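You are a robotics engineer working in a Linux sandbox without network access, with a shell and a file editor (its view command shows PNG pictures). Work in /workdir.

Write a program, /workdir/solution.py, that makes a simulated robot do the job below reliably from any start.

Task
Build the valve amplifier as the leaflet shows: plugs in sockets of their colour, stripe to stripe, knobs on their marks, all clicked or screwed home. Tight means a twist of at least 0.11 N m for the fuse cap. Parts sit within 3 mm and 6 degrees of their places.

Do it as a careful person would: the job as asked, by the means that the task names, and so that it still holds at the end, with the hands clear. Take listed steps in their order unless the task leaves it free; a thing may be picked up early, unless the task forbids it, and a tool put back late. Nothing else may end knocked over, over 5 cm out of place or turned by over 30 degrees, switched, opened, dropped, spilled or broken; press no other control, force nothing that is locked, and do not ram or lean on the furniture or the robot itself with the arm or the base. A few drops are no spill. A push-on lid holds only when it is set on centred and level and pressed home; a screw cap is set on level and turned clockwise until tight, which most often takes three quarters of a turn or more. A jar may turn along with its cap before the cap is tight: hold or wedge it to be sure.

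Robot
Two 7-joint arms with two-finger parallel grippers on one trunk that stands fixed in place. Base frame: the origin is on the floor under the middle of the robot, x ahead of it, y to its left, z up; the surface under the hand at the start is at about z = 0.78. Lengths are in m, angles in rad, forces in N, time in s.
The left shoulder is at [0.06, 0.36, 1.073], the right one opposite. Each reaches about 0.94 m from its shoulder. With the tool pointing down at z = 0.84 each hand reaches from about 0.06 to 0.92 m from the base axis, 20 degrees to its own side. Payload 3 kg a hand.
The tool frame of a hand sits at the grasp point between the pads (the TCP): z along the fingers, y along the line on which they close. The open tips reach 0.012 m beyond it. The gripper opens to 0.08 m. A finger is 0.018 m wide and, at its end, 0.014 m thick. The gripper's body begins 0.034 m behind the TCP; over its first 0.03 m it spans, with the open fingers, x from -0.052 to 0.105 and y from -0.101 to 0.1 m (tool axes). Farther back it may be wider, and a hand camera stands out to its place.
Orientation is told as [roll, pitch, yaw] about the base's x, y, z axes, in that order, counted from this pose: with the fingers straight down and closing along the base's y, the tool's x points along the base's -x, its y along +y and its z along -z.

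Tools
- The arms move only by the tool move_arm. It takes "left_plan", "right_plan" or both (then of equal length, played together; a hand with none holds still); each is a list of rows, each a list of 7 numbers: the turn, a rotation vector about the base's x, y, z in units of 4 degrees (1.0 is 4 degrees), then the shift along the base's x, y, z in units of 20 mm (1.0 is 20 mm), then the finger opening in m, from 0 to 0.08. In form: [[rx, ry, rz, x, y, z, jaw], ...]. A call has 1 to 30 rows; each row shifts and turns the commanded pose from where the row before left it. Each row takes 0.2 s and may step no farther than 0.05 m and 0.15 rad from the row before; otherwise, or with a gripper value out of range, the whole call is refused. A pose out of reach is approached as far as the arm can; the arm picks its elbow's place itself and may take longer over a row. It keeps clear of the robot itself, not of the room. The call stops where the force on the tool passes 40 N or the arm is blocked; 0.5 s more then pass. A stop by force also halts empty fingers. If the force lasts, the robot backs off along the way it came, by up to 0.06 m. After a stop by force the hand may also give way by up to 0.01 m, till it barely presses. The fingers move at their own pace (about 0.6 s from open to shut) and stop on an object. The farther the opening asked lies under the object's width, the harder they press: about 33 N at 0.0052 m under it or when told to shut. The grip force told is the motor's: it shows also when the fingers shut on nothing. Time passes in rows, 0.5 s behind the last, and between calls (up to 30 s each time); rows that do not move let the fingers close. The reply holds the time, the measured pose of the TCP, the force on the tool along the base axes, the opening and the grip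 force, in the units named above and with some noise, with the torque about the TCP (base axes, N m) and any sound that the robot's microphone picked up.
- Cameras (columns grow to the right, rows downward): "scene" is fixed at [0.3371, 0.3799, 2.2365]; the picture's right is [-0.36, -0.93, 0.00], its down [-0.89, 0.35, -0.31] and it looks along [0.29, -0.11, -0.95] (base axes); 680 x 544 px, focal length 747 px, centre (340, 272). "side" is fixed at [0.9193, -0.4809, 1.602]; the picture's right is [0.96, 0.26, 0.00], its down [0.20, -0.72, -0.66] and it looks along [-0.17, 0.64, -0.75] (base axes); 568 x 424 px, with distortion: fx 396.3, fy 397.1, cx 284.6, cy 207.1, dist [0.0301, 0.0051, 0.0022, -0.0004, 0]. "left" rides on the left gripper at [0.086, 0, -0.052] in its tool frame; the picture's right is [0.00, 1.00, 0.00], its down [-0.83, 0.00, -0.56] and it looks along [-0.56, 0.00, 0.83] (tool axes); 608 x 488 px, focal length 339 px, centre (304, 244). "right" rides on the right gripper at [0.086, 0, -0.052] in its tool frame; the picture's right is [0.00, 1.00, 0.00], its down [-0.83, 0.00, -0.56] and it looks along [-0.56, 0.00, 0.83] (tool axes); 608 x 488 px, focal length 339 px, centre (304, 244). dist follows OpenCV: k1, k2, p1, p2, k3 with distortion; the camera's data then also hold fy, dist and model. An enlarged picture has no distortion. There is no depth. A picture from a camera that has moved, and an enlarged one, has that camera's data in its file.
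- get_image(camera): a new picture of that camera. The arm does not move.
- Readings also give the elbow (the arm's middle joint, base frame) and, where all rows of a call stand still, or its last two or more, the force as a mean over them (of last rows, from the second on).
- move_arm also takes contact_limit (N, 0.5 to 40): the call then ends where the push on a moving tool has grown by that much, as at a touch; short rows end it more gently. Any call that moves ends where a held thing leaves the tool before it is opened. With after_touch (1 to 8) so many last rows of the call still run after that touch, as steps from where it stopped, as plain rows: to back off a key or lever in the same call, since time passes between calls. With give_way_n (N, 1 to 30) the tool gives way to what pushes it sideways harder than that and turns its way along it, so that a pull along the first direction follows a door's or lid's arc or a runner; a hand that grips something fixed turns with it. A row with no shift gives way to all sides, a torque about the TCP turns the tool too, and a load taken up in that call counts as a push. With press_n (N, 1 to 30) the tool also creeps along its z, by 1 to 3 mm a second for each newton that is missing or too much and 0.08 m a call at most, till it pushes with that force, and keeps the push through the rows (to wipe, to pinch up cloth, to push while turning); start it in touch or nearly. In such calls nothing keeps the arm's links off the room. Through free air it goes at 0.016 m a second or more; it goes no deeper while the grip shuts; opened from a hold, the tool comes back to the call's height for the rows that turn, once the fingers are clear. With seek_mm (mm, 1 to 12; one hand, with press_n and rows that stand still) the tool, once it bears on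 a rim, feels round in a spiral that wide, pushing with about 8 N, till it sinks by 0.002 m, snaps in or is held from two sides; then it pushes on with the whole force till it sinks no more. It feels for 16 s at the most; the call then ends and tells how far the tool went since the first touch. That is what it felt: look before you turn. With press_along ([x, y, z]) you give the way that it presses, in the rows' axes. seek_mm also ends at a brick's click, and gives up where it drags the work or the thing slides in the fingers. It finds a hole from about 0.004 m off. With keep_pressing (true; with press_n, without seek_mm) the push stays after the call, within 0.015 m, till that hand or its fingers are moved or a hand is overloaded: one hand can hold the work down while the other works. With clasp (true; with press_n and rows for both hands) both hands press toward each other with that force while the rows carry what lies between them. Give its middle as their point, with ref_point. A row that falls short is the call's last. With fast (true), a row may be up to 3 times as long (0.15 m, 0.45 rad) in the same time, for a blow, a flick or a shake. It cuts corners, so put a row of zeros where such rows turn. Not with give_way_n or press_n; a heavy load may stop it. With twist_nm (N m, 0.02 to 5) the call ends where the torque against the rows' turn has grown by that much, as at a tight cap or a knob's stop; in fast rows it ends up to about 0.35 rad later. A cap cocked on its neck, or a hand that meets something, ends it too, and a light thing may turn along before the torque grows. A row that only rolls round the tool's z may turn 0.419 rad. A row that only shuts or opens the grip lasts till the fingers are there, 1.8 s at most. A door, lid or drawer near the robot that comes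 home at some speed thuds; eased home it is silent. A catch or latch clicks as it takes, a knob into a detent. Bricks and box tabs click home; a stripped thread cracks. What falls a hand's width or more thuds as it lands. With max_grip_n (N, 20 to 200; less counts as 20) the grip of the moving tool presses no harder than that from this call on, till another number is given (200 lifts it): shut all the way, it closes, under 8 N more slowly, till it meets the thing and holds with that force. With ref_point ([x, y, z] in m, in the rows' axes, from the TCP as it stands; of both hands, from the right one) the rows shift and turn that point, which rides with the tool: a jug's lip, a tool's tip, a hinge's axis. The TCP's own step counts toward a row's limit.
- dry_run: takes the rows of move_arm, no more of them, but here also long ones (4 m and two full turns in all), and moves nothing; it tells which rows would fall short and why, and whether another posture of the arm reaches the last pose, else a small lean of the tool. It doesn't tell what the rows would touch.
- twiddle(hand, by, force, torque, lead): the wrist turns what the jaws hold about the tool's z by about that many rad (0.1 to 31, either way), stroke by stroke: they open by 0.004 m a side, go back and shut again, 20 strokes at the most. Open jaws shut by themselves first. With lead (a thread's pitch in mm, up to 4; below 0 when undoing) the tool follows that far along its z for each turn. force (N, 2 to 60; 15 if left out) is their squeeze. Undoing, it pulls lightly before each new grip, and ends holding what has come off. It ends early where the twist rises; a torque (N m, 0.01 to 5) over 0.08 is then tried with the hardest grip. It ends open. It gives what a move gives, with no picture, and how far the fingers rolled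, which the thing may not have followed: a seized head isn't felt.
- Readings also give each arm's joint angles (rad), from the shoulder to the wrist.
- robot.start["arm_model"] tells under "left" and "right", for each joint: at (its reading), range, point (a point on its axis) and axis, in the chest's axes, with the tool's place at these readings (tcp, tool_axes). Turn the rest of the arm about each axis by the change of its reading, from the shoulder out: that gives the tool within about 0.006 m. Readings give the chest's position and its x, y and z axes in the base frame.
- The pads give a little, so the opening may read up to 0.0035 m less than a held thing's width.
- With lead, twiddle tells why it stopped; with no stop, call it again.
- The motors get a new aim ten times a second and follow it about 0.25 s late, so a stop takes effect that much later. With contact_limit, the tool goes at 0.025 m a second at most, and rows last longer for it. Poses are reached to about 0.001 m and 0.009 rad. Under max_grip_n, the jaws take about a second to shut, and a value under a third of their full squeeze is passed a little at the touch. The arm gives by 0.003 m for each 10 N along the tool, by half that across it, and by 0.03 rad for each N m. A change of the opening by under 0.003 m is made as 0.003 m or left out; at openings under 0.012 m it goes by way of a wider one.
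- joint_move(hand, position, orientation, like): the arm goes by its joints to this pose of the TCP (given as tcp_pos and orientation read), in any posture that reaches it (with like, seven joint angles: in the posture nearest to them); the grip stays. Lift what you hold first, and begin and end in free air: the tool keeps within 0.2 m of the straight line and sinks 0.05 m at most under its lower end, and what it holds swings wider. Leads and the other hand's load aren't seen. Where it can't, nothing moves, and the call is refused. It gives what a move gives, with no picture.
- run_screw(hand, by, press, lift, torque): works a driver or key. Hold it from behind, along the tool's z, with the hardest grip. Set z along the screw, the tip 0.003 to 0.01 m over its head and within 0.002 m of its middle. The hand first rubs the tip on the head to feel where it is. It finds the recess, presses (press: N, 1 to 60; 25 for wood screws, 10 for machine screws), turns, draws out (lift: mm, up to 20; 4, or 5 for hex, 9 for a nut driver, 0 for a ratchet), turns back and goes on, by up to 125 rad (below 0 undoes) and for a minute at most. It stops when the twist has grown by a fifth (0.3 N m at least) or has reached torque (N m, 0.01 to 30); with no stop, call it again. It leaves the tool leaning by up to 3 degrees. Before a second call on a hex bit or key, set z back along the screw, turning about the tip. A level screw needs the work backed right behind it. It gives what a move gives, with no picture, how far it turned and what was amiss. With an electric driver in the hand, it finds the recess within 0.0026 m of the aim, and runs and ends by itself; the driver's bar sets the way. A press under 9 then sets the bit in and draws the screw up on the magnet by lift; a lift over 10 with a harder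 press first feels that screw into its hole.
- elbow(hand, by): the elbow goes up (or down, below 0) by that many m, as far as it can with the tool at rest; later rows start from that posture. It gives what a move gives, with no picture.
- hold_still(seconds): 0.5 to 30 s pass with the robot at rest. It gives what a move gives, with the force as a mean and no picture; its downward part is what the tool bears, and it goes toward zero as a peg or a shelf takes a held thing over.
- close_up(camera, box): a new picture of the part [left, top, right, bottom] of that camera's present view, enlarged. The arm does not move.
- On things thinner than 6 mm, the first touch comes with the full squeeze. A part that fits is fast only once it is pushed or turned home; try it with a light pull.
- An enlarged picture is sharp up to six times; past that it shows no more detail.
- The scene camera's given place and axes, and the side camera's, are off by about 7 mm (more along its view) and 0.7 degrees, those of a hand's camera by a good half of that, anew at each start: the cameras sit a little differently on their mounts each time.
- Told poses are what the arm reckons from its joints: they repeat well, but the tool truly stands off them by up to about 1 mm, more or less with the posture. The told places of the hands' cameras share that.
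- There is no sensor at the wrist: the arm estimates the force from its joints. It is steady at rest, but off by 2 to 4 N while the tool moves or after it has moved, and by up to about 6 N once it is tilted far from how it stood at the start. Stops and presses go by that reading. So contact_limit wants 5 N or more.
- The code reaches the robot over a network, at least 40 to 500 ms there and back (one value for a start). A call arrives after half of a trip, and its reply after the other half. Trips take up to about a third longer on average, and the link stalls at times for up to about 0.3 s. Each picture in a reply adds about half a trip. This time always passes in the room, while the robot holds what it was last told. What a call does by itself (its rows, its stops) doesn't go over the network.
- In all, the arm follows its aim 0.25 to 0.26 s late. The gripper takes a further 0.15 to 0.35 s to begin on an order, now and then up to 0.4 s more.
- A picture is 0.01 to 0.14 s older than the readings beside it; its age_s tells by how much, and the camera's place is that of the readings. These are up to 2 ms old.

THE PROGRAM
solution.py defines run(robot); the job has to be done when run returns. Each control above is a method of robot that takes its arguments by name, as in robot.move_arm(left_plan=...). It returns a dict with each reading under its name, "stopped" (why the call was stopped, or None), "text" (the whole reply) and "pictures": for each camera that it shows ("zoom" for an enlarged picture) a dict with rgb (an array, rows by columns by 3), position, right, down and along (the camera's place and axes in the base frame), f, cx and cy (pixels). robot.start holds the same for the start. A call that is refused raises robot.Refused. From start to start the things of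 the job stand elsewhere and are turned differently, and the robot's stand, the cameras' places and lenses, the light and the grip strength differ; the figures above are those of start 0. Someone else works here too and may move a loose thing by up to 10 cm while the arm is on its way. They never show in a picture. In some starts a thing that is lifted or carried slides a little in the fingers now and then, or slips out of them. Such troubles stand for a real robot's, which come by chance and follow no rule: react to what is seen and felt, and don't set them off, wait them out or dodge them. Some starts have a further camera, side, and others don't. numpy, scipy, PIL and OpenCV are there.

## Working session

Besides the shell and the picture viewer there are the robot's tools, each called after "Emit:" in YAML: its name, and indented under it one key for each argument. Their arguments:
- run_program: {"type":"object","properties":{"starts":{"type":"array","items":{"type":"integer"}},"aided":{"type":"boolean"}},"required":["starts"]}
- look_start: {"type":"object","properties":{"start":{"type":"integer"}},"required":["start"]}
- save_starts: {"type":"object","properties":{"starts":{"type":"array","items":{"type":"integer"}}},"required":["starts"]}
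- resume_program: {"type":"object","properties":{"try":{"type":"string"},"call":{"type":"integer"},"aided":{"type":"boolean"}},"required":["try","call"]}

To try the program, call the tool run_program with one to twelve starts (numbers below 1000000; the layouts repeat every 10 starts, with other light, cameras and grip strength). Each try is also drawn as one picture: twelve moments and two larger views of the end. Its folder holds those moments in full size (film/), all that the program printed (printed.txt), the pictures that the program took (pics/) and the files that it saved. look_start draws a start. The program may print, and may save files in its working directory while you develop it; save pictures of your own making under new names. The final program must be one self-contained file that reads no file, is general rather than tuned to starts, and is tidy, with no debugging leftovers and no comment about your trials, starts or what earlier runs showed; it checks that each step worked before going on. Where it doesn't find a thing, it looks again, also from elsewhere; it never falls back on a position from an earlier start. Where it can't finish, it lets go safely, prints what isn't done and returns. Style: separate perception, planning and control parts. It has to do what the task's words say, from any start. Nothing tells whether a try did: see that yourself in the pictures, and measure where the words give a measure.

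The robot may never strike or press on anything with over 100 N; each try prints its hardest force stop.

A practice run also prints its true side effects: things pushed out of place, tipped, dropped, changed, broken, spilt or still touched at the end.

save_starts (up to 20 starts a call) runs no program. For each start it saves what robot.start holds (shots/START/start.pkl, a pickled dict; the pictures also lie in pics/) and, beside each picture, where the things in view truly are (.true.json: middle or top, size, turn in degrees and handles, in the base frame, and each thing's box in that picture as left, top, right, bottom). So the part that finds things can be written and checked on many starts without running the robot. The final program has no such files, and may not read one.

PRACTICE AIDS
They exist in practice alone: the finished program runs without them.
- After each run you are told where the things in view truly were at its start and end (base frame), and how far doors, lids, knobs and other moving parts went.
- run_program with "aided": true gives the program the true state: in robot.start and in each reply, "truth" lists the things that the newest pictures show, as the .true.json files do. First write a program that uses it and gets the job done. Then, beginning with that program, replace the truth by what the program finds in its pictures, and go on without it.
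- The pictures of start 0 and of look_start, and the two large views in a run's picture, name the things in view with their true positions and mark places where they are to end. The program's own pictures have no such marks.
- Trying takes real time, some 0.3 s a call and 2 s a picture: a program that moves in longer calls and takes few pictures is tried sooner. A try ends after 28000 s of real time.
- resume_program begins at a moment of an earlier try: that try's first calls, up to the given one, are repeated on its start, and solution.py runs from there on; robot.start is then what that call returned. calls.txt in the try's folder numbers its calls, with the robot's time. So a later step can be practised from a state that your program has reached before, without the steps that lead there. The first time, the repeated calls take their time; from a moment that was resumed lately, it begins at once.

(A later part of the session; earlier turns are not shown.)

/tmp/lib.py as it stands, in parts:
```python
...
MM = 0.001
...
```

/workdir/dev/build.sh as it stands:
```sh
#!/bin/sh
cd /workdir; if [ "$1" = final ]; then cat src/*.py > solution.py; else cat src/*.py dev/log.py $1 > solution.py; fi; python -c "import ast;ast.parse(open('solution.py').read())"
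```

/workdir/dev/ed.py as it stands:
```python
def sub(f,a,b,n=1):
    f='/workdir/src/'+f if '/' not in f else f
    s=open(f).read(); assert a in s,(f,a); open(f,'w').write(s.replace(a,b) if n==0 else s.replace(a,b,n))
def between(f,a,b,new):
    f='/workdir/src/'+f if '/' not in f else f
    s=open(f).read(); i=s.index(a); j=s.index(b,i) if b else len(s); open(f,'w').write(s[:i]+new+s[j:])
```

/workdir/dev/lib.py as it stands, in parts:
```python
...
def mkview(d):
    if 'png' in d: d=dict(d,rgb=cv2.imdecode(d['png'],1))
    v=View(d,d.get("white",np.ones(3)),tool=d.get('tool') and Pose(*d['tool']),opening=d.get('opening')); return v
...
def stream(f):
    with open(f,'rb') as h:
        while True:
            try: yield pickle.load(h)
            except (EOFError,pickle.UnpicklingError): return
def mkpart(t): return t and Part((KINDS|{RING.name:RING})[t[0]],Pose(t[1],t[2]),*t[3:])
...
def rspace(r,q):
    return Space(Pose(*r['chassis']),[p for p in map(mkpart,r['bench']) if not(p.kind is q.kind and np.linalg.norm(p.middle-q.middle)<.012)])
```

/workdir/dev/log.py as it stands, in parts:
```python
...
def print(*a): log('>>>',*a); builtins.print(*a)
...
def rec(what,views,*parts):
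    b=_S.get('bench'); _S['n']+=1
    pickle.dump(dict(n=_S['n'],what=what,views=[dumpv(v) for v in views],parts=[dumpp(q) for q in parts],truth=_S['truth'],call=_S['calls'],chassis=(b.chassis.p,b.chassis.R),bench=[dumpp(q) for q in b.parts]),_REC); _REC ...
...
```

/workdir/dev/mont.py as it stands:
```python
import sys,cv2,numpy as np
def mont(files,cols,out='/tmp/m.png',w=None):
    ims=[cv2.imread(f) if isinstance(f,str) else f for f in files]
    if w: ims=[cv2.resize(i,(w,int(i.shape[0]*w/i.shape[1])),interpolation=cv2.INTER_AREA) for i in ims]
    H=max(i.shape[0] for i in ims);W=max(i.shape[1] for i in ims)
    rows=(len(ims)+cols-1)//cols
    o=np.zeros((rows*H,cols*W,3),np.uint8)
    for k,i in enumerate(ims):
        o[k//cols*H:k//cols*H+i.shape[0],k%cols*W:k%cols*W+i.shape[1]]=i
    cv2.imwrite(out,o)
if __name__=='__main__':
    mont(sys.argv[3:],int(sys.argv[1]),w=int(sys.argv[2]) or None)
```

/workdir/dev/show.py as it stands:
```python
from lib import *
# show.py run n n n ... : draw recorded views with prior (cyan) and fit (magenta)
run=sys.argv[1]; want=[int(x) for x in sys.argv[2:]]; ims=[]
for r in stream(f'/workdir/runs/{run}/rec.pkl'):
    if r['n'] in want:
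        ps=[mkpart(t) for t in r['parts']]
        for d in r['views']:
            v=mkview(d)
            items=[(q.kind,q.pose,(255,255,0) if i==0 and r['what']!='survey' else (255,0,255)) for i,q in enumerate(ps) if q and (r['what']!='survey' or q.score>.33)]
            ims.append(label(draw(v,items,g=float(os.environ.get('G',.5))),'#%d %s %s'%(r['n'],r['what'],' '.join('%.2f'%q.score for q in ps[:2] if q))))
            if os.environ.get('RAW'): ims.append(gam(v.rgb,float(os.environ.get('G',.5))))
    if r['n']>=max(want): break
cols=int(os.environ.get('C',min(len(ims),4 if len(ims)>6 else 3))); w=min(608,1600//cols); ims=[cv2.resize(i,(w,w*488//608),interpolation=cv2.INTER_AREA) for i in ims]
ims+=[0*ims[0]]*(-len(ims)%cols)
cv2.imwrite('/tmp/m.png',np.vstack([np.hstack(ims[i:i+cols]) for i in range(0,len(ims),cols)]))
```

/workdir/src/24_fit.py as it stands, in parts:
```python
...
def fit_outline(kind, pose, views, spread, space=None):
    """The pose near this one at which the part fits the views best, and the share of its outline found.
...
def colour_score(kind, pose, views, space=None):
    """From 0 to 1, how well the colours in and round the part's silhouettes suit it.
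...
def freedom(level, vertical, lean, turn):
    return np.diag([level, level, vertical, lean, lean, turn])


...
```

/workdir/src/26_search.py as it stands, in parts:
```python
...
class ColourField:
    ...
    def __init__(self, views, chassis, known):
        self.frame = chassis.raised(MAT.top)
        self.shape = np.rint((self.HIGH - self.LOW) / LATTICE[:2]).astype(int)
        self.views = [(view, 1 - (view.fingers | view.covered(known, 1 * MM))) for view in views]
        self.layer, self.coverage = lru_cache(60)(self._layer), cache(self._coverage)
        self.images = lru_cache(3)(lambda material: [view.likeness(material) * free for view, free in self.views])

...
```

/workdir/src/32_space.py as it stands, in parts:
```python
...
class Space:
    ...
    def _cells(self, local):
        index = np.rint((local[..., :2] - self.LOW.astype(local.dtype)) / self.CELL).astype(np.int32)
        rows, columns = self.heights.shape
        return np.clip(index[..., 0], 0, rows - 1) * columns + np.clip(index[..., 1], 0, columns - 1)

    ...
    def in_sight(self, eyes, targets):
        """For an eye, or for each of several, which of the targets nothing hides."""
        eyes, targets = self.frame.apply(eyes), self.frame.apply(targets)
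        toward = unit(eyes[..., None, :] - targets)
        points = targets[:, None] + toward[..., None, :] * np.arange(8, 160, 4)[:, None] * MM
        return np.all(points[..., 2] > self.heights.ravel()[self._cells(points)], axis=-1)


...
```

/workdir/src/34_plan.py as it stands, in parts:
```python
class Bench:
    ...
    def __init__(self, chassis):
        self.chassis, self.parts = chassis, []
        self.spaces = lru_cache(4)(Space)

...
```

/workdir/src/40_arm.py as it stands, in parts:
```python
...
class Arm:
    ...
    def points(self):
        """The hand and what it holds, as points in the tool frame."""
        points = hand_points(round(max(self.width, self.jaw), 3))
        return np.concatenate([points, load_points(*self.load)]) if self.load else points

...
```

Emit:
run_program:
  starts: [20,21,22,23,24,25,26,27,28,29]
  aided: true

```text
start 20: the program ran to its end; ended at 524 s after 208 calls; force stops 0; side effects: none; picture: runs/019_start20/film.png
truly, at the start (base frame, m): transformer cover middle [0.924, -0.095, 0.814], turned 167.0 degrees; transformer cover middle [0.764, -0.13, 0.814], turned -18.0 degrees; transformer cover middle [0.893, 0.197, 0.814], turned -174.0 degrees; valve shield middle [0.768, -0.056, 0.816], turned 98.0 degrees; valve shield middle [0.579, 0.119, 0.816], turned -125.0 degrees; power valve middle [0.562, 0.277, 0.803], turned 46.0 degrees; power valve middle [0.561, 0.332, 0.803], turned -156.0 degrees; power valve middle [0.65, 0.591, 0.803], turned -21.0 degrees; power valve middle [0.808, 0.582, 0.803], turned 170.0 degrees; rectifier valve middle [0.788, 0.465, 0.809], turned 169.0 degrees; driver valve middle [0.716, 0.567, 0.803], turned 174.0 degrees; driver valve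 middle [0.555, 0.591, 0.803], turned 108.0 degrees; capacitor can middle [0.655, 0.402, 0.804], turned -139.0 degrees; capacitor can middle [0.537, 0.44, 0.803], turned 73.0 degrees; control knob middle [0.658, -0.016, 0.797], turned 75.0 degrees; control knob middle [0.657, -0.112, 0.797], turned -130.0 degrees
truly, at the end (base frame, m): transformer cover middle [0.807, 0.323, 0.86], turned 90.0 degrees; transformer cover middle [0.805, 0.19, 0.86], turned -90.0 degrees; transformer cover middle [0.807, 0.058, 0.86], turned -90.0 degrees; valve shield middle [0.768, -0.056, 0.816], turned 98.0 degrees; valve shield middle [0.579, 0.119, 0.816], turned -125.0 degrees; power valve middle [0.562, 0.277, 0.803], turned 46.0 degrees; power valve middle [0.561, 0.332, 0.803], turned -156.0 degrees; power valve middle [0.65, 0.591, 0.803], turned -21.0 degrees; power valve middle [0.808, 0.582, 0.803], turned 170.0 degrees; rectifier valve middle [0.788, 0.465, 0.809], turned 169.0 degrees; driver valve middle [0.716, 0.567, 0.803], turned 174.0 degrees; driver valve middle [0.555, 0.591, 0.803], turned 108.0 degrees; capacitor can middle [0.655, 0.402, 0.804], turned -139.0 degrees; capacitor can middle [0.752, 0.576, 0.831], turned 109.0 degrees; control knob middle [0.658, -0.016, 0.797], turned 75.0 degrees; control knob middle [0.657, -0.112, 0.797], turned -130.0 degrees
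n.py", line 2344, in _cf
    log('  confirm' if q.seat is None else '  SEATED',rec('confirm',[v],q,f),r,'d%.1f/%.1f'%(np.linalg.norm(q.middle-f.middle)/MM,(q.pose.inverse()@f.pose).yaw/DEG),'s%.2f'%f.score,'M'*f.marked,q.kind.name,err(q))
                                                                                                                                                                                     ~~~^~~~~~~~~
TypeError: can't multiply sequence by non-int of type 'numpy.bool'

start 21: the program ran to its end; ended at 752 s after 340 calls; force stops 0; side effects: none; picture: runs/019_start21/film.png
truly, at the start (base frame, m): transformer cover middle [0.832, -0.11, 0.814], turned -83.0 degrees; transformer cover middle [0.819, -0.263, 0.814], turned -1.0 degrees; transformer cover middle [0.857, 0.382, 0.814], turned 19.0 degrees; valve shield middle [0.732, -0.11, 0.816], turned -90.0 degrees; valve shield middle [0.549, -0.23, 0.816], turned -167.0 degrees; power valve middle [0.591, 0.179, 0.803], turned -20.0 degrees; power valve middle [0.709, 0.69, 0.795], turned 81.0 degrees; power valve middle [0.842, 0.645, 0.795], turned -152.0 degrees; power valve middle [0.582, 0.298, 0.803], turned -19.0 degrees; rectifier valve middle [0.752, 0.385, 0.842], turned -72.0 degrees; driver valve middle [0.814, 0.494, 0.803], turned 26.0 degrees; driver valve middle [0.572, 0.472, 0.803], turned -78.0 degrees; capacitor can middle [0.728, 0.354, 0.804], turned -110.0 degrees; capacitor can middle [0.531, 0.532, 0.803], turned 129.0 degrees; control knob middle [0.661, -0.114, 0.797], turned 54.0 degrees; control knob middle [0.771, -0.065, 0.797], turned -5.0 degrees
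truly, at the end (base frame, m): transformer cover middle [0.832, -0.11, 0.814], turned -83.0 degrees; transformer cover middle [0.573, -0.065, 0.814], turned -90.0 degrees; transformer cover middle [0.807, 0.272, 0.86], turned -90.0 degrees; valve shield middle [0.732, -0.11, 0.816], turned -90.0 degrees; valve shield middle [0.549, -0.23, 0.816], turned -167.0 degrees; power valve middle [0.591, 0.179, 0.803], turned -20.0 degrees; power valve middle [0.709, 0.69, 0.795], turned 81.0 degrees; power valve middle [0.842, 0.645, 0.795], turned -152.0 degrees; power valve middle [0.582, 0.298, 0.803], turned -19.0 degrees; rectifier valve middle [0.752, 0.385, 0.842], turned -72.0 degrees; driver valve middle [0.814, 0.494, 0.803], turned 26.0 degrees; driver valve middle [0.572, 0.472, 0.803], turned -77.0 degrees; capacitor can middle [0.728, 0.354, 0.804], turned -110.0 degrees; capacitor can middle [0.603, 0.526, 0.831], turned 78.0 degrees; control knob middle [0.661, -0.114, 0.797], turned 54.0 degrees; control knob middle [0.771, -0.065, 0.797], turned -5.0 degrees
Setback: a transformer cover is not where it was.
Setback: a transformer cover is not where it was.
Setback: a transformer cover is not where it was.
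Setback: a transformer cover is not where it was.
n.py", line 2344, in _cf
    log('  confirm' if q.seat is None else '  SEATED',rec('confirm',[v],q,f),r,'d%.1f/%.1f'%(np.linalg.norm(q.middle-f.middle)/MM,(q.pose.inverse()@f.pose).yaw/DEG),'s%.2f'%f.score,'M'*f.marked,q.kind.name,err(q))
                                                                                                                                                                                     ~~~^~~~~~~~~
TypeError: can't multiply sequence by non-int of type 'numpy.bool'

start 22: the program ran to its end; ended at 351 s after 160 calls; force stops 0; side effects: none; picture: runs/019_start22/film.png
truly, at the start (base frame, m): transformer cover middle [0.922, -0.154, 0.814], turned -40.0 degrees; transformer cover middle [0.567, -0.119, 0.814], turned 152.0 degrees; transformer cover middle [0.895, 0.245, 0.814], turned -62.0 degrees; valve shield middle [0.735, -0.085, 0.816], turned 92.0 degrees; valve shield middle [0.618, -0.3, 0.816], turned -47.0 degrees; power valve middle [0.794, 0.573, 0.803], turned -97.0 degrees; power valve middle [0.588, 0.422, 0.803], turned -110.0 degrees; power valve middle [0.72, 0.452, 0.803], turned -161.0 degrees; power valve middle [0.549, 0.583, 0.803], turned -162.0 degrees; rectifier valve middle [0.752, 0.385, 0.842], turned -72.0 degrees; driver valve middle [0.561, 0.233, 0.803], turned 158.0 degrees; driver valve middle [0.646, 0.623, 0.797], turned 43.0 degrees; capacitor can middle [0.677, 0.385, 0.831], turned -66.0 degrees; capacitor can middle [0.571, 0.32, 0.804], turned -72.0 degrees; control knob middle [0.675, -0.117, 0.797], turned -4.0 degrees; control knob middle [0.657, -0.162, 0.797], turned -130.0 degrees
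truly, at the end (base frame, m): transformer cover middle [0.807, 0.14, 0.86], turned 90.0 degrees; transformer cover middle [0.806, 0.272, 0.86], turned -90.0 degrees; transformer cover middle [0.806, 0.008, 0.86], turned -90.0 degrees; valve shield middle [0.735, -0.085, 0.816], turned 92.0 degrees; valve shield middle [0.618, -0.3, 0.816], turned -47.0 degrees; power valve middle [0.794, 0.573, 0.803], turned -97.0 degrees; power valve middle [0.588, 0.422, 0.803], turned -110.0 degrees; power valve middle [0.72, 0.452, 0.803], turned -161.0 degrees; power valve middle [0.549, 0.583, 0.803], turned -162.0 degrees; rectifier valve middle [0.752, 0.385, 0.842], turned -72.0 degrees; driver valve middle [0.561, 0.233, 0.803], turned 158.0 degrees; driver valve middle [0.646, 0.623, 0.797], turned 43.0 degrees; capacitor can middle [0.677, 0.385, 0.831], turned -66.0 degrees; capacitor can middle [0.571, 0.32, 0.804], turned -72.0 degrees; control knob middle [0.675, -0.117, 0.797], turned -4.0 degrees; control knob middle [0.657, -0.162, 0.797], turned -130.0 degrees
n.py", line 2344, in _cf
    log('  confirm' if q.seat is None else '  SEATED',rec('confirm',[v],q,f),r,'d%.1f/%.1f'%(np.linalg.norm(q.middle-f.middle)/MM,(q.pose.inverse()@f.pose).yaw/DEG),'s%.2f'%f.score,'M'*f.marked,q.kind.name,err(q))
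                                                                                                                                                                                     ~~~^~~~~~~~~
TypeError: can't multiply sequence by non-int of type 'numpy.bool'

start 23: the program ran to its end; ended at 447 s after 169 calls; force stops 0; side effects: none; picture: runs/019_start23/film.png
truly, at the start (base frame, m): transformer cover middle [0.868, -0.193, 0.814], turned 154.0 degrees; transformer cover middle [0.887, -0.358, 0.814], turned 69.0 degrees; transformer cover middle [0.847, 0.32, 0.814], turned -85.0 degrees; valve shield middle [0.732, -0.21, 0.816], turned -90.0 degrees; valve shield middle [0.897, -0.286, 0.816], turned -88.0 degrees; power valve middle [0.548, 0.211, 0.803], turned -77.0 degrees; power valve middle [0.803, 0.579, 0.795], turned -119.0 degrees; power valve middle [0.699, 0.518, 0.8], turned 155.0 degrees; power valve middle [0.54, 0.446, 0.802], turned 111.0 degrees; rectifier valve middle [0.752, 0.285, 0.842], turned -72.0 degrees; driver valve middle [0.566, 0.336, 0.803], turned -180.0 degrees; driver valve middle [0.642, 0.454, 0.803], turned -12.0 degrees; capacitor can middle [0.677, 0.285, 0.831], turned -66.0 degrees; capacitor can middle [0.82, 0.391, 0.804], turned 43.0 degrees; control knob middle [0.645, -0.169, 0.797], turned 57.0 degrees; control knob middle [0.657, -0.262, 0.797], turned -130.0 degrees
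truly, at the end (base frame, m): transformer cover middle [0.806, -0.091, 0.86], turned -90.0 degrees; transformer cover middle [0.807, 0.04, 0.86], turned 90.0 degrees; transformer cover middle [0.807, 0.171, 0.86], turned -90.0 degrees; valve shield middle [0.732, -0.21, 0.816], turned -90.0 degrees; valve shield middle [0.897, -0.286, 0.816], turned -88.0 degrees; power valve middle [0.548, 0.211, 0.803], turned -77.0 degrees; power valve middle [0.803, 0.579, 0.795], turned -119.0 degrees; power valve middle [0.699, 0.518, 0.8], turned 155.0 degrees; power valve middle [0.54, 0.446, 0.802], turned 111.0 degrees; rectifier valve middle [0.752, 0.285, 0.842], turned -72.0 degrees; driver valve middle [0.566, 0.336, 0.803], turned -180.0 degrees; driver valve middle [0.642, 0.454, 0.803], turned -12.0 degrees; capacitor can middle [0.677, 0.285, 0.831], turned -66.0 degrees; capacitor can middle [0.82, 0.391, 0.804], turned 43.0 degrees; control knob middle [0.645, -0.169, 0.797], turned 57.0 degrees; control knob middle [0.657, -0.262, 0.797], turned -130.0 degrees
n.py", line 2344, in _cf
    log('  confirm' if q.seat is None else '  SEATED',rec('confirm',[v],q,f),r,'d%.1f/%.1f'%(np.linalg.norm(q.middle-f.middle)/MM,(q.pose.inverse()@f.pose).yaw/DEG),'s%.2f'%f.score,'M'*f.marked,q.kind.name,err(q))
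                                                                                                                                                                                     ~~~^~~~~~~~~
TypeError: can't multiply sequence by non-int of type 'numpy.bool'

start 24: the simulator could not run this start; take another

start 25: the program did not end by itself; ended at 146 s after 72 calls; force stops 0; side effects: none; picture: runs/019_start25/film.png
truly, at the start (base frame, m): transformer cover middle [0.9, -0.272, 0.814], turned -80.0 degrees; transformer cover middle [0.573, -0.129, 0.814], turned -2.0 degrees; transformer cover middle [0.9, 0.09, 0.814], turned 68.0 degrees; valve shield middle [0.732, -0.26, 0.816], turned -90.0 degrees; valve shield middle [0.856, -0.435, 0.816], turned 100.0 degrees; power valve middle [0.542, 0.266, 0.803], turned 7.0 degrees; power valve middle [0.873, 0.302, 0.803], turned -13.0 degrees; power valve middle [0.625, 0.336, 0.803], turned 81.0 degrees; power valve middle [0.63, 0.404, 0.803], turned 14.0 degrees; rectifier valve middle [0.752, 0.235, 0.842], turned -72.0 degrees; driver valve middle [0.575, 0.109, 0.803], turned 91.0 degrees; driver valve middle [0.72, 0.436, 0.802], turned 141.0 degrees; capacitor can middle [0.62, 0.206, 0.804], turned -69.0 degrees; capacitor can middle [0.825, 0.396, 0.804], turned 167.0 degrees; control knob middle [0.783, -0.284, 0.797], turned 34.0 degrees; control knob middle [0.657, -0.312, 0.797], turned -130.0 degrees
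truly, at the end (base frame, m): transformer cover middle [0.9, -0.272, 0.814], turned -80.0 degrees; transformer cover middle [0.573, -0.129, 0.814], turned -2.0 degrees; transformer cover middle [0.9, 0.09, 0.814], turned 68.0 degrees; valve shield middle [0.732, -0.26, 0.816], turned -90.0 degrees; valve shield middle [0.856, -0.435, 0.816], turned 100.0 degrees; power valve middle [0.542, 0.266, 0.803], turned 7.0 degrees; power valve middle [0.873, 0.302, 0.803], turned -13.0 degrees; power valve middle [0.625, 0.336, 0.803], turned 81.0 degrees; power valve middle [0.63, 0.404, 0.803], turned 14.0 degrees; rectifier valve middle [0.752, 0.235, 0.842], turned -72.0 degrees; driver valve middle [0.575, 0.109, 0.803], turned 91.0 degrees; driver valve middle [0.72, 0.436, 0.802], turned 141.0 degrees; capacitor can middle [0.62, 0.206, 0.804], turned -69.0 degrees; capacitor can middle [0.825, 0.396, 0.804], turned 167.0 degrees; control knob middle [0.783, -0.284, 0.797], turned 34.0 degrees; control knob middle [0.657, -0.312, 0.797], turned -130.0 degrees

start 26: the program ran to its end; ended at 431 s after 218 calls; force stops 0; side effects: none; picture: runs/019_start26/film.png
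truly, at the start (base frame, m): transformer cover middle [0.807, -0.159, 0.814], turned -24.0 degrees; transformer cover middle [0.592, -0.229, 0.814], turned -8.0 degrees; transformer cover middle [0.833, 0.352, 0.814], turned 122.0 degrees; valve shield middle [0.728, -0.191, 0.816], turned 96.0 degrees; valve shield middle [0.819, -0.27, 0.816], turned 151.0 degrees; power valve middle [0.525, 0.635, 0.795], turned -62.0 degrees; power valve middle [0.58, 0.081, 0.803], turned -23.0 degrees; power valve middle [0.795, 0.525, 0.803], turned -62.0 degrees; power valve middle [0.822, 0.467, 0.803], turned 106.0 degrees; rectifier valve middle [0.682, 0.295, 0.807], turned 87.0 degrees; driver valve middle [0.545, 0.383, 0.803], turned 137.0 degrees; driver valve middle [0.684, 0.51, 0.803], turned 49.0 degrees; capacitor can middle [0.635, 0.392, 0.804], turned 174.0 degrees; capacitor can middle [0.551, 0.315, 0.803], turned -103.0 degrees; control knob middle [0.657, -0.15, 0.797], turned -60.0 degrees; control knob middle [0.657, -0.212, 0.797], turned -130.0 degrees
truly, at the end (base frame, m): transformer cover middle [0.807, -0.042, 0.86], turned -89.0 degrees; transformer cover middle [0.807, 0.089, 0.86], turned 90.0 degrees; transformer cover middle [0.807, 0.222, 0.86], turned 90.0 degrees; valve shield middle [0.728, -0.191, 0.816], turned 96.0 degrees; valve shield middle [0.819, -0.27, 0.816], turned 151.0 degrees; power valve middle [0.525, 0.635, 0.795], turned -62.0 degrees; power valve middle [0.58, 0.081, 0.803], turned -23.0 degrees; power valve middle [0.795, 0.525, 0.803], turned -62.0 degrees; power valve middle [0.822, 0.467, 0.803], turned 106.0 degrees; rectifier valve middle [0.682, 0.295, 0.807], turned 87.0 degrees; driver valve middle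 [0.545, 0.383, 0.803], turned 137.0 degrees; driver valve middle [0.684, 0.51, 0.803], turned 49.0 degrees; capacitor can middle [0.752, 0.405, 0.831], turned -108.0 degrees; capacitor can middle [0.551, 0.315, 0.803], turned -103.0 degrees; control knob middle [0.657, -0.15, 0.797], turned -60.0 degrees; control knob middle [0.657, -0.212, 0.797], turned -130.0 degrees
Setback: a transformer cover is not where it was.
n.py", line 2344, in _cf
    log('  confirm' if q.seat is None else '  SEATED',rec('confirm',[v],q,f),r,'d%.1f/%.1f'%(np.linalg.norm(q.middle-f.middle)/MM,(q.pose.inverse()@f.pose).yaw/DEG),'s%.2f'%f.score,'M'*f.marked,q.kind.name,err(q))
                                                                                                                                                                                     ~~~^~~~~~~~~
TypeError: can't multiply sequence by non-int of type 'numpy.bool'

start 27: the simulator could not run this start; take another

start 28: the program did not end by itself; ended at 131 s after 81 calls; force stops 0; side effects: none; picture: runs/019_start28/film.png
truly, at the start (base frame, m): transformer cover middle [0.832, -0.11, 0.814], turned -83.0 degrees; transformer cover middle [0.895, -0.263, 0.814], turned 30.0 degrees; transformer cover middle [0.827, 0.391, 0.814], turned 12.0 degrees; valve shield middle [0.742, -0.114, 0.816], turned 95.0 degrees; valve shield middle [0.595, -0.276, 0.816], turned -36.0 degrees; power valve middle [0.705, 0.501, 0.811], turned 62.0 degrees; power valve middle [0.711, 0.622, 0.799], turned 30.0 degrees; power valve middle [0.552, 0.524, 0.803], turned 139.0 degrees; power valve middle [0.562, 0.443, 0.803], turned 178.0 degrees; rectifier valve middle [0.711, 0.377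, 0.807], turned -12.0 degrees; driver valve middle [0.548, 0.186, 0.803], turned -175.0 degrees; driver valve middle [0.57, 0.667, 0.795], turned 151.0 degrees; capacitor can middle [0.637, 0.381, 0.804], turned 157.0 degrees; capacitor can middle [0.835, 0.502, 0.804], turned -132.0 degrees; control knob middle [0.657, -0.1, 0.797], turned -60.0 degrees; control knob middle [0.681, -0.165, 0.797], turned 7.0 degrees
truly, at the end (base frame, m): transformer cover middle [0.832, -0.11, 0.814], turned -83.0 degrees; transformer cover middle [0.895, -0.263, 0.814], turned 30.0 degrees; transformer cover middle [0.827, 0.391, 0.814], turned 12.0 degrees; valve shield middle [0.742, -0.114, 0.816], turned 95.0 degrees; valve shield middle [0.595, -0.276, 0.816], turned -36.0 degrees; power valve middle [0.705, 0.501, 0.811], turned 62.0 degrees; power valve middle [0.711, 0.622, 0.799], turned 30.0 degrees; power valve middle [0.552, 0.524, 0.803], turned 139.0 degrees; power valve middle [0.562, 0.443, 0.803], turned 178.0 degrees; rectifier valve middle [0.711, 0.377, 0.807], turned -12.0 degrees; driver valve middle [0.548, 0.186, 0.803], turned -175.0 degrees; driver valve middle [0.57, 0.667, 0.795], turned 151.0 degrees; capacitor can middle [0.637, 0.381, 0.804], turned 157.0 degrees; capacitor can middle [0.835, 0.502, 0.804], turned -132.0 degrees; control knob middle [0.657, -0.1, 0.797], turned -60.0 degrees; control knob middle [0.681, -0.165, 0.797], turned 7.0 degrees

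start 29: the program ran to its end; ended at 591 s after 253 calls; force stops 0; side effects: none; picture: runs/019_start29/film.png
truly, at the start (base frame, m): transformer cover middle [0.897, 0.094, 0.814], turned -16.0 degrees; transformer cover middle [0.85, -0.084, 0.814], turned -126.0 degrees; transformer cover middle [0.847, 0.525, 0.814], turned 39.0 degrees; valve shield middle [0.753, 0.044, 0.816], turned 94.0 degrees; valve shield middle [0.758, -0.205, 0.799], turned 6.0 degrees; power valve middle [0.556, 0.756, 0.8], turned -110.0 degrees; power valve middle [0.686, 0.771, 0.795], turned -87.0 degrees; power valve middle [0.611, 0.771, 0.799], turned 33.0 degrees; power valve middle [0.54, 0.508, 0.803], turned 29.0 degrees; rectifier valve middle [0.723, 0.57, 0.807], turned 99.0 degrees; driver valve middle [0.574, 0.342, 0.803], turned -57.0 degrees; driver valve middle [0.842, 0.689, 0.803], turned 4.0 degrees; capacitor can middle [0.675, 0.532, 0.831], turned -68.0 degrees; capacitor can middle [0.882, 0.634, 0.804], turned 19.0 degrees; control knob middle [0.702, 0.064, 0.797], turned 78.0 degrees; control knob middle [0.657, -0.012, 0.797], turned -130.0 degrees
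truly, at the end (base frame, m): transformer cover middle [0.805, 0.157, 0.86], turned -90.0 degrees; transformer cover middle [0.805, 0.421, 0.86], turned 90.0 degrees; transformer cover middle [0.806, 0.29, 0.86], turned -90.0 degrees; valve shield middle [0.753, 0.044, 0.816], turned 94.0 degrees; valve shield middle [0.758, -0.205, 0.799], turned 6.0 degrees; power valve middle [0.556, 0.756, 0.8], turned -110.0 degrees; power valve middle [0.686, 0.771, 0.795], turned -87.0 degrees; power valve middle [0.611, 0.771, 0.799], turned 33.0 degrees; power valve middle [0.54, 0.508, 0.803], turned 29.0 degrees; rectifier valve middle [0.723, 0.57, 0.807], turned 99.0 degrees; driver valve middle [0.574, 0.342, 0.803], turned -57.0 degrees; driver valve middle [0.842, 0.689, 0.803], turned 4.0 degrees; capacitor can middle [0.675, 0.532, 0.831], turned -68.0 degrees; capacitor can middle [0.882, 0.634, 0.804], turned 19.0 degrees; control knob middle [0.702, 0.064, 0.797], turned 78.0 degrees; control knob middle [0.657, -0.012, 0.797], turned -130.0 degrees
Setback: a transformer cover is not where it was.
n.py", line 2344, in _cf
    log('  confirm' if q.seat is None else '  SEATED',rec('confirm',[v],q,f),r,'d%.1f/%.1f'%(np.linalg.norm(q.middle-f.middle)/MM,(q.pose.inverse()@f.pose).yaw/DEG),'s%.2f'%f.score,'M'*f.marked,q.kind.name,err(q))
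                                                                                                                                                                                     ~~~^~~~~~~~~
TypeError: can't multiply sequence by non-int of type 'numpy.bool'
```

```bash
cd /workdir/dev; sed -i "s/'M'\*f.marked/'M'*int(f.marked)/" log.py; for s in 24 25 27 28; do echo == $s; ls ../runs/019_start$s 2>/dev/null| tr '\n' ' '; tail -3 ../runs/019_start$s/log.txt | cut -c1-150; tail -3 ../runs/019_start$s/printed.txt; done; dmesg 2>/dev/null | tail -3; cat /sys/fs/cgroup/memory.max /sys/fs/cgroup/memory.peak /sys/fs/cgroup/memory.events 2>/dev/null; free -m; python an.py '019_start2[169]' 2 1 | grep -v Error | cut -c1-170
```

```text
== 24
log.txt pics printed.txt rec.pkl solution.py trace.pkl   31    26 c17 calib left [-0.5  3.4 -4.1  2.8  2.1  3.1] [ 0.7336 -0.009   0.8344] 0.0016 [1.16 1.01 0.83]
  79    55 c34 calib right [-0.7 -0.7 -1.1 -5.2 -9.2  0.3] [ 0.7336 -0.009   0.8344] 0.0016 [1.12 1.03 0.85]
== 25
calls.txt film film.png log.txt pics printed.txt rec.pkl solution.py trace.pkl  264   132 c71 examine #2 2 OK from s0.41 driver valve [0.72  0.438 0.802] s0.56 ERR [ 0.1  1.6 -0.2] lean 97/97
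 264   132 c71 surveyed: missing [] rings 9
 273   132 c71 plan 9s transformer cover [ 0.574 -0.129  0.813] right -> 1 tilt 10/10 cost 0.8 grip [ 0.  1. 43.]
== 27
log.txt pics printed.txt rec.pkl solution.py trace.pkl   79    53 c34 calib right [-3.1  3.6  2.2  2.4 -0.5 -3.1] [0.7838 0.0403 0.8342] -0.0015 [1.03 1.02 0.94]
 230    96 c67 search #1 16 61 36s
 230    96 c67 surveyed: missing [] rings 8
== 28
calls.txt film film.png log.txt pics printed.txt rec.pkl solution.py trace.pkl  175   117 c71 examine #2 2 OK from s0.45 power valve [0.704 0.5   0.811] s0.56 ERR [-0.7 -0.6 -0.2] lean 101/102
 182   122 c75 examine #3 2 OK from s0.45 stand ring [0.752 0.386 0.794] s0.72 
 188   127 c79 examine #4 2 OK from s0.44 power valve [0.553 0.525 0.803] s0.48 ERR [0.7 1.  0.2] lean 91/91
               total        used        free      shared  buff/cache   available
Mem:            3984         317        3720          13         140        3667
Swap:              0           0           0
##### 019_start21 2031 752 c340 end moves 3
c86 plan 2s transformer cover [0.82 -0.263 0.813] right -> 1 tilt 21/20 cost 1.1 grip [-1. 0. 43.]
c94 examine #6 3 REJECT from s0.69 transformer cover [0.82 -0.263 0.814] s0.17
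c94 >>> Setback: a transformer cover is not where it was.
c153 plan 1s transformer cover [0.574 -0.065 0.814] left -> 0 tilt 5/5 cost 0.8 grip [7. -0. 43.]
c160 examine #13 3 REJECT from s0.00 transformer cover [0.573 -0.065 0.814] s0.27 ERR [0.4 0.1 0.5] lean 0/0 yaw -0.2
c160 >>> Setback: a transformer cover is not where it was.
c202 plan 1s transformer cover [0.574 -0.065 0.813] left -> 0 tilt 5/5 cost 0.9 grip [-1. 0. 46.]
c208 examine #16 3 REJECT from s0.61 transformer cover [0.574 -0.065 0.814] s0.24 ERR [0.8 0.1 0.5] lean 0/0 yaw -0.1
c208 >>> Setback: a transformer cover is not where it was.
c258 plan 1s transformer cover [0.574 -0.065 0.813] left -> 0 tilt 5/5 cost 0.9 grip [-1. 0. 46.]
c264 examine #21 3 REJECT from s0.61 transformer cover [0.574 -0.065 0.814] s0.27 ERR [1. 0.1 0.5] lean 0/0 yaw -0.0
c264 >>> Setback: a transformer cover is not where it was.
 log(' confirm' if q.seat is None else ' SEATED',rec('confirm',[v],q,f),r,'d%.1f/%.1f'%(np.linalg.norm(q.middle-f.middle)/MM,(q.pose.inverse()@f.pose).yaw/DEG),'s%.2f'%f.
 ~~~^~~~~~~~~
##### 019_start26 1757 431 c218 end moves 5
c69 plan 4s transformer cover [0.834 0.352 0.814] left -> 2 tilt 1/0 cost 0.6 grip [0. 0. 43.]
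c73 examine #2 2 REJECT from s0.62 transformer cover [0.839 0.353 0.815] s0.07
c73 >>> Setback: a transformer cover is not where it was.
 log(' confirm' if q.seat is None else ' SEATED',rec('confirm',[v],q,f),r,'d%.1f/%.1f'%(np.linalg.norm(q.middle-f.middle)/MM,(q.pose.inverse()@f.pose).yaw/DEG),'s%.2f'%f.
 ~~~^~~~~~~~~
##### 019_start29 1915 591 c253 end moves 5
c92 plan 5s transformer cover [0.847 0.525 0.813] left -> 0 tilt 11/10 cost 0.8 grip [0. 1. 43.]
c97 examine #8 2 REJECT from s0.61 transformer cover [0.85 0.511 0.814] s0.05
c97 >>> Setback: a transformer cover is not where it was.
 log(' confirm' if q.seat is None else ' SEATED',rec('confirm',[v],q,f),r,'d%.1f/%.1f'%(np.linalg.norm(q.middle-f.middle)/MM,(q.pose.inverse()@f.pose).yaw/DEG),'s%.2f'%f.
 ~~~^~~~~~~~~
```

```bash
cd /workdir/dev && awk '{printf "%s:%s ",$1,$3}' ../runs/019_start26/log.txt | cut -c1-700; echo; C=4 python show.py 019_start21 6 13; cp /tmp/m.png /tmp/m1.png;  C=4 python show.py 019_start26 2; cp /tmp/m.png /tmp/m2.png; C=4 python show.py 019_start29 8; python -c "
import cv2,numpy as np
a,b,c=[cv2.imread('/tmp/m%s.png'%k) for k in ('1','2','')]
cv2.imwrite('/tmp/m.png',np.vstack([a,np.hstack([b[:,:800],c[:,:800]])]))"
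```

```text
35:c19 63:c36 243:c69 243:c69 247:c69 1291:c73 1291:c73 1353:c107 1353:c107 1354:c107 1370:c111 1372:c111 1378:c113 1382:c116 1384:c117 1392:c119 1402:c122 1407:c126 1409:c126 1419:c131 1420:c131 1424:c133 1428:c136 1430:c137 1436:c139 1446:c142 1452:c146 1453:c146 1463:c151 1464:c151 1468:c153 1472:c155 1474:c156 1482:c158 1492:c161 1500:c165 1500:c165 1616:c165 1655:c169 1656:c169 1667:c171 1672:c174 1674:c175 1684:c177 1690:c180 1694:c183 1716:c196 1717:c196 1722:c198 1725:c201 1727:c202 1736:c204 1740:c206 1743:c209 1754:c216 1754:c216 1757:c218 File:line try:: ~~~~^^^^^^^^^^^^: File:line undone:Builder(robot).build() File:line if:self.do_step(kind): ~~~~~~~~~~~~^^^^^^: File:line Builder
```

View /tmp/m.png

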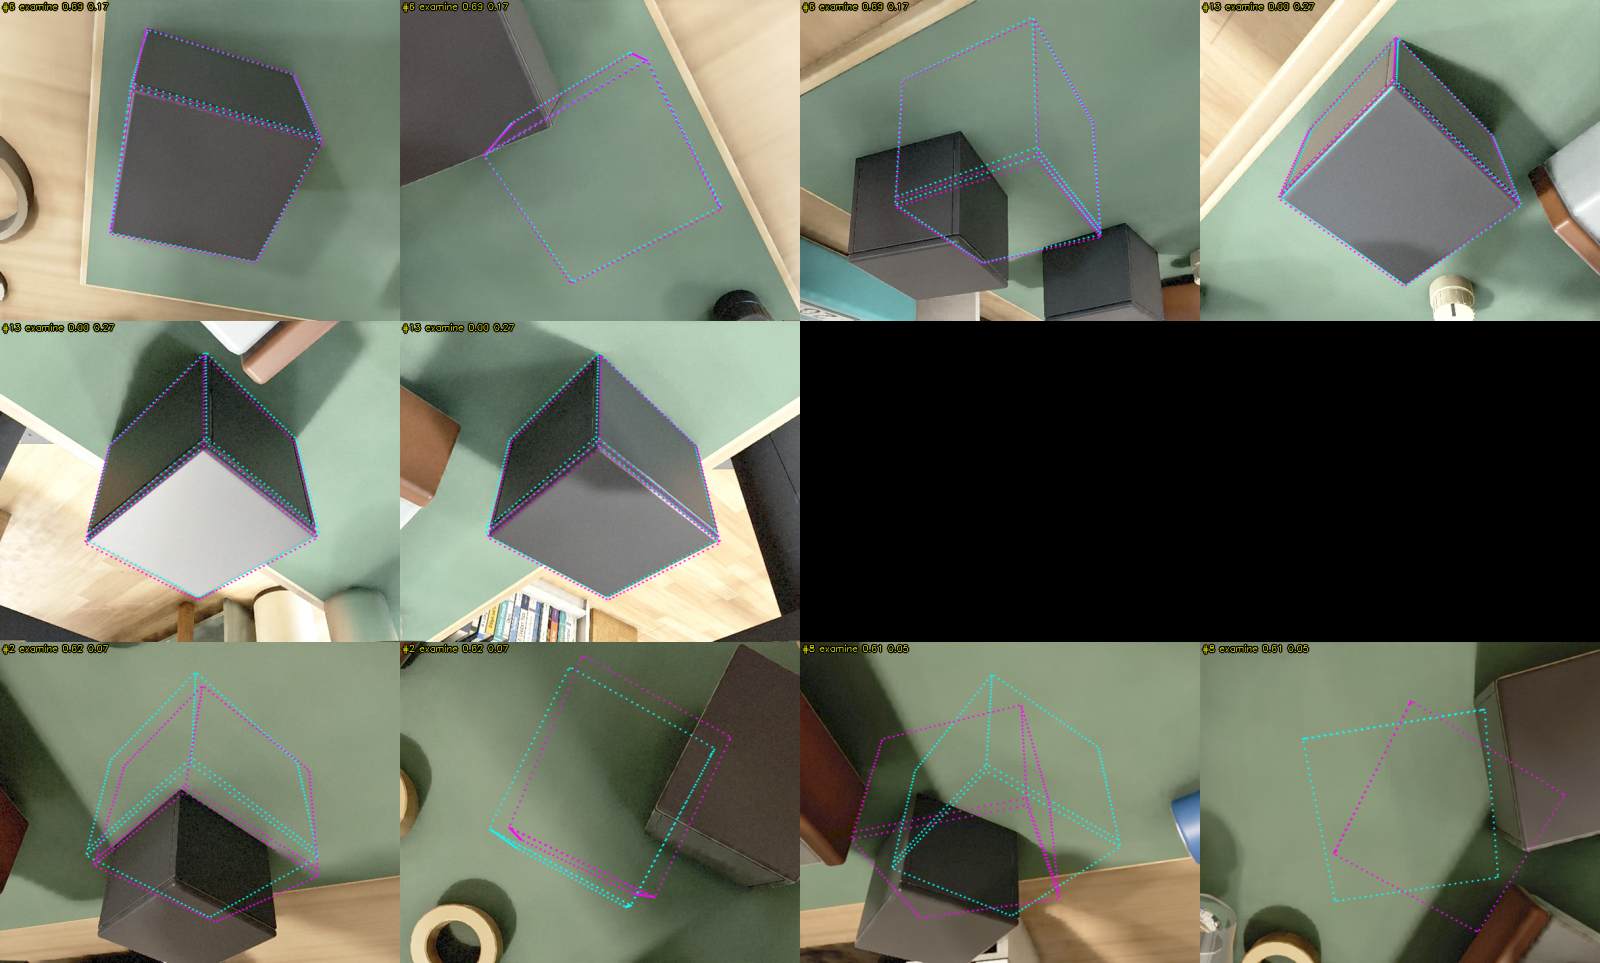

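```bash
cd /workdir/dev && cat > t_sc.py <<'E'
from lib import *
D={}
for f in sorted(glob.glob(f'/workdir/runs/{sys.argv[1]}/rec.pkl')):
  for r in stream(f):
    if r['what']=='examine' and r['parts'][1]:
        q=mkpart(r['parts'][1]); vs=[mkview(d) for d in r['views']]; sp=rspace(r,q)
        c=colour_score(q.kind,q.pose,vs,sp); o=fit_outline(q.kind,q.pose,vs,freedom(.3*MM,.3*MM,.003,.003),sp)[1]
        T=[t for t in r['truth'] or [] if t['name']==q.kind.name and np.linalg.norm(q.middle-t['centre'])<.005]
        D.setdefault((q.kind.name,bool(q.standing),bool(T)),[]).append((o,c,f.split('/')[-2][9:]+'#%d'%r['n']))
for k,v in sorted(D.items()):
    if k[2]: print(k,len(v),'o',np.quantile([x[0] for x in v],[0,.2,.5]).round(2),'c',np.quantile([x[1] for x in v],[0,.2,.5]).round(2),['%.2f/%.2f %s'%x for x in sorted(v,key=lambda x:x[0]*x[1])[:2]])
    else: print(k,['%.2f/%.2f %s'%x for x in v])
E
python t_sc.py '01[89]*'
```

```text
('capacitor can', False, False) ['0.13/0.16 21#18']
('capacitor can', False, True) 18 o [0.55 0.57 0.61] c [0.72 0.81 0.85] ['0.60/0.72 21#8', '0.58/0.75 21#20']
('capacitor can', True, True) 18 o [0.52 0.53 0.55] c [0.67 0.82 0.86] ['0.53/0.67 0#27', '0.52/0.80 29#32']
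('control knob', True, False) ['0.69/0.64 0#127', '0.70/0.86 6#111', '0.68/0.50 9#109', '0.71/0.74 9#113', '0.68/0.70 9#117']
('control knob', True, True) 12 o [0.56 0.63 0.69] c [0.58 0.64 0.69] ['0.56/0.64 0#141', '0.67/0.58 9#108']
('driver valve', False, True) 17 o [0.44 0.5  0.56] c [0.51 0.64 0.66] ['0.48/0.62 6#26', '0.61/0.51 25#2']
('driver valve', True, True) 6 o [0.57 0.59 0.64] c [0.48 0.48 0.56] ['0.57/0.48 6#92', '0.59/0.48 6#99']
('fuse cap', True, False) ['0.68/0.83 0#149', '0.64/0.65 0#152', '0.66/0.82 6#130', '0.65/0.40 6#133', '0.67/0.63 9#137']
('pilot jewel', True, False) ['0.76/0.91 0#145', '0.73/0.86 6#126', '0.76/0.87 9#133']
('power valve', False, True) 50 o [0.33 0.44 0.47] c [0.43 0.52 0.6 ] ['0.43/0.43 1#3', '0.33/0.60 6#2']
('power valve', True, False) ['0.21/0.38 6#57']
('power valve', True, True) 14 o [0.45 0.48 0.53] c [0.24 0.44 0.52] ['0.47/0.24 6#69', '0.45/0.36 6#51']
('rectifier valve', False, True) 9 o [0.41 0.41 0.42] c [0.49 0.59 0.63] ['0.41/0.58 9#24', '0.52/0.49 0#49']
('rectifier valve', True, True) 6 o [0.51 0.54 0.56] c [0.28 0.32 0.36] ['0.54/0.28 21#15', '0.51/0.32 6#39']
('stand ring', True, False) ['0.68/0.77 28#3']
('transformer cover', True, False) ['0.28/0.11 21#6', '0.13/0.05 26#2', '0.10/0.04 29#8']
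('transformer cover', True, True) 45 o [0.54 0.61 0.67] c [0.09 0.33 0.72] ['0.69/0.09 21#16', '0.72/0.10 21#21']
('valve shield', False, True) 5 o [0.55 0.55 0.6 ] c [0.54 0.55 0.55] ['0.55/0.55 29#13', '0.55/0.57 29#7']
('valve shield', True, True) 7 o [0.52 0.56 0.61] c [0.42 0.46 0.52] ['0.52/0.42 6#107', '0.56/0.45 0#119']
```

```bash
cd /workdir/dev && cat > /tmp/e.py <<'E'
import sys; sys.path.insert(0,'/workdir/dev')
from ed import *
sub('32_space.py','''        points = targets[:, None] + toward[..., None, :] * np.arange(8, 160, 4)[:, None] * MM
        return np.all(points[..., 2] > self.heights.ravel()[self._cells(points)], axis=-1)
''','''        along = (targets + distance * toward for distance in np.arange(8, 160, 4) * MM)
        return np.all([points[..., 2] > self.heights.ravel()[self._cells(points)] for points in along], axis=0)
''')
sub('32_space.py','lru_cache(4)(Space)','lru_cache(3)(Space)')
sub('26_search.py','lru_cache(60)','lru_cache(40)')
E
python /tmp/e.py; time python /tmp/mem.py; cd ..; dev/build.sh
```

```text
import 101 101
space 149 140
tables 186 157
styles 186 157
tour 188 189
tour 223 223
plan 295 295
views 297 297
find 528 528
Traceback (most recent call last):
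  File "/tmp/e.py", line 8, in <module>
    sub('32_space.py','lru_cache(4)(Space)','lru_cache(3)(Space)')
    ~~~^^^^^^^^^^^^^^^^^^^^^^^^^^^^^^^^^^^^^^^^^^^^^^^^^^^^^^^^^^^
  File "/workdir/dev/ed.py", line 3, in sub
    s=open(f).read(); assert a in s,(f,a); open(f,'w').write(s.replace(a,b) if n==0 else s.replace(a,b,n))
                             ^^^^^^
AssertionError: ('/workdir/src/32_space.py', 'lru_cache(4)(Space)')

real	0m21.958s
user	0m26.490s
sys	0m0.527s
```

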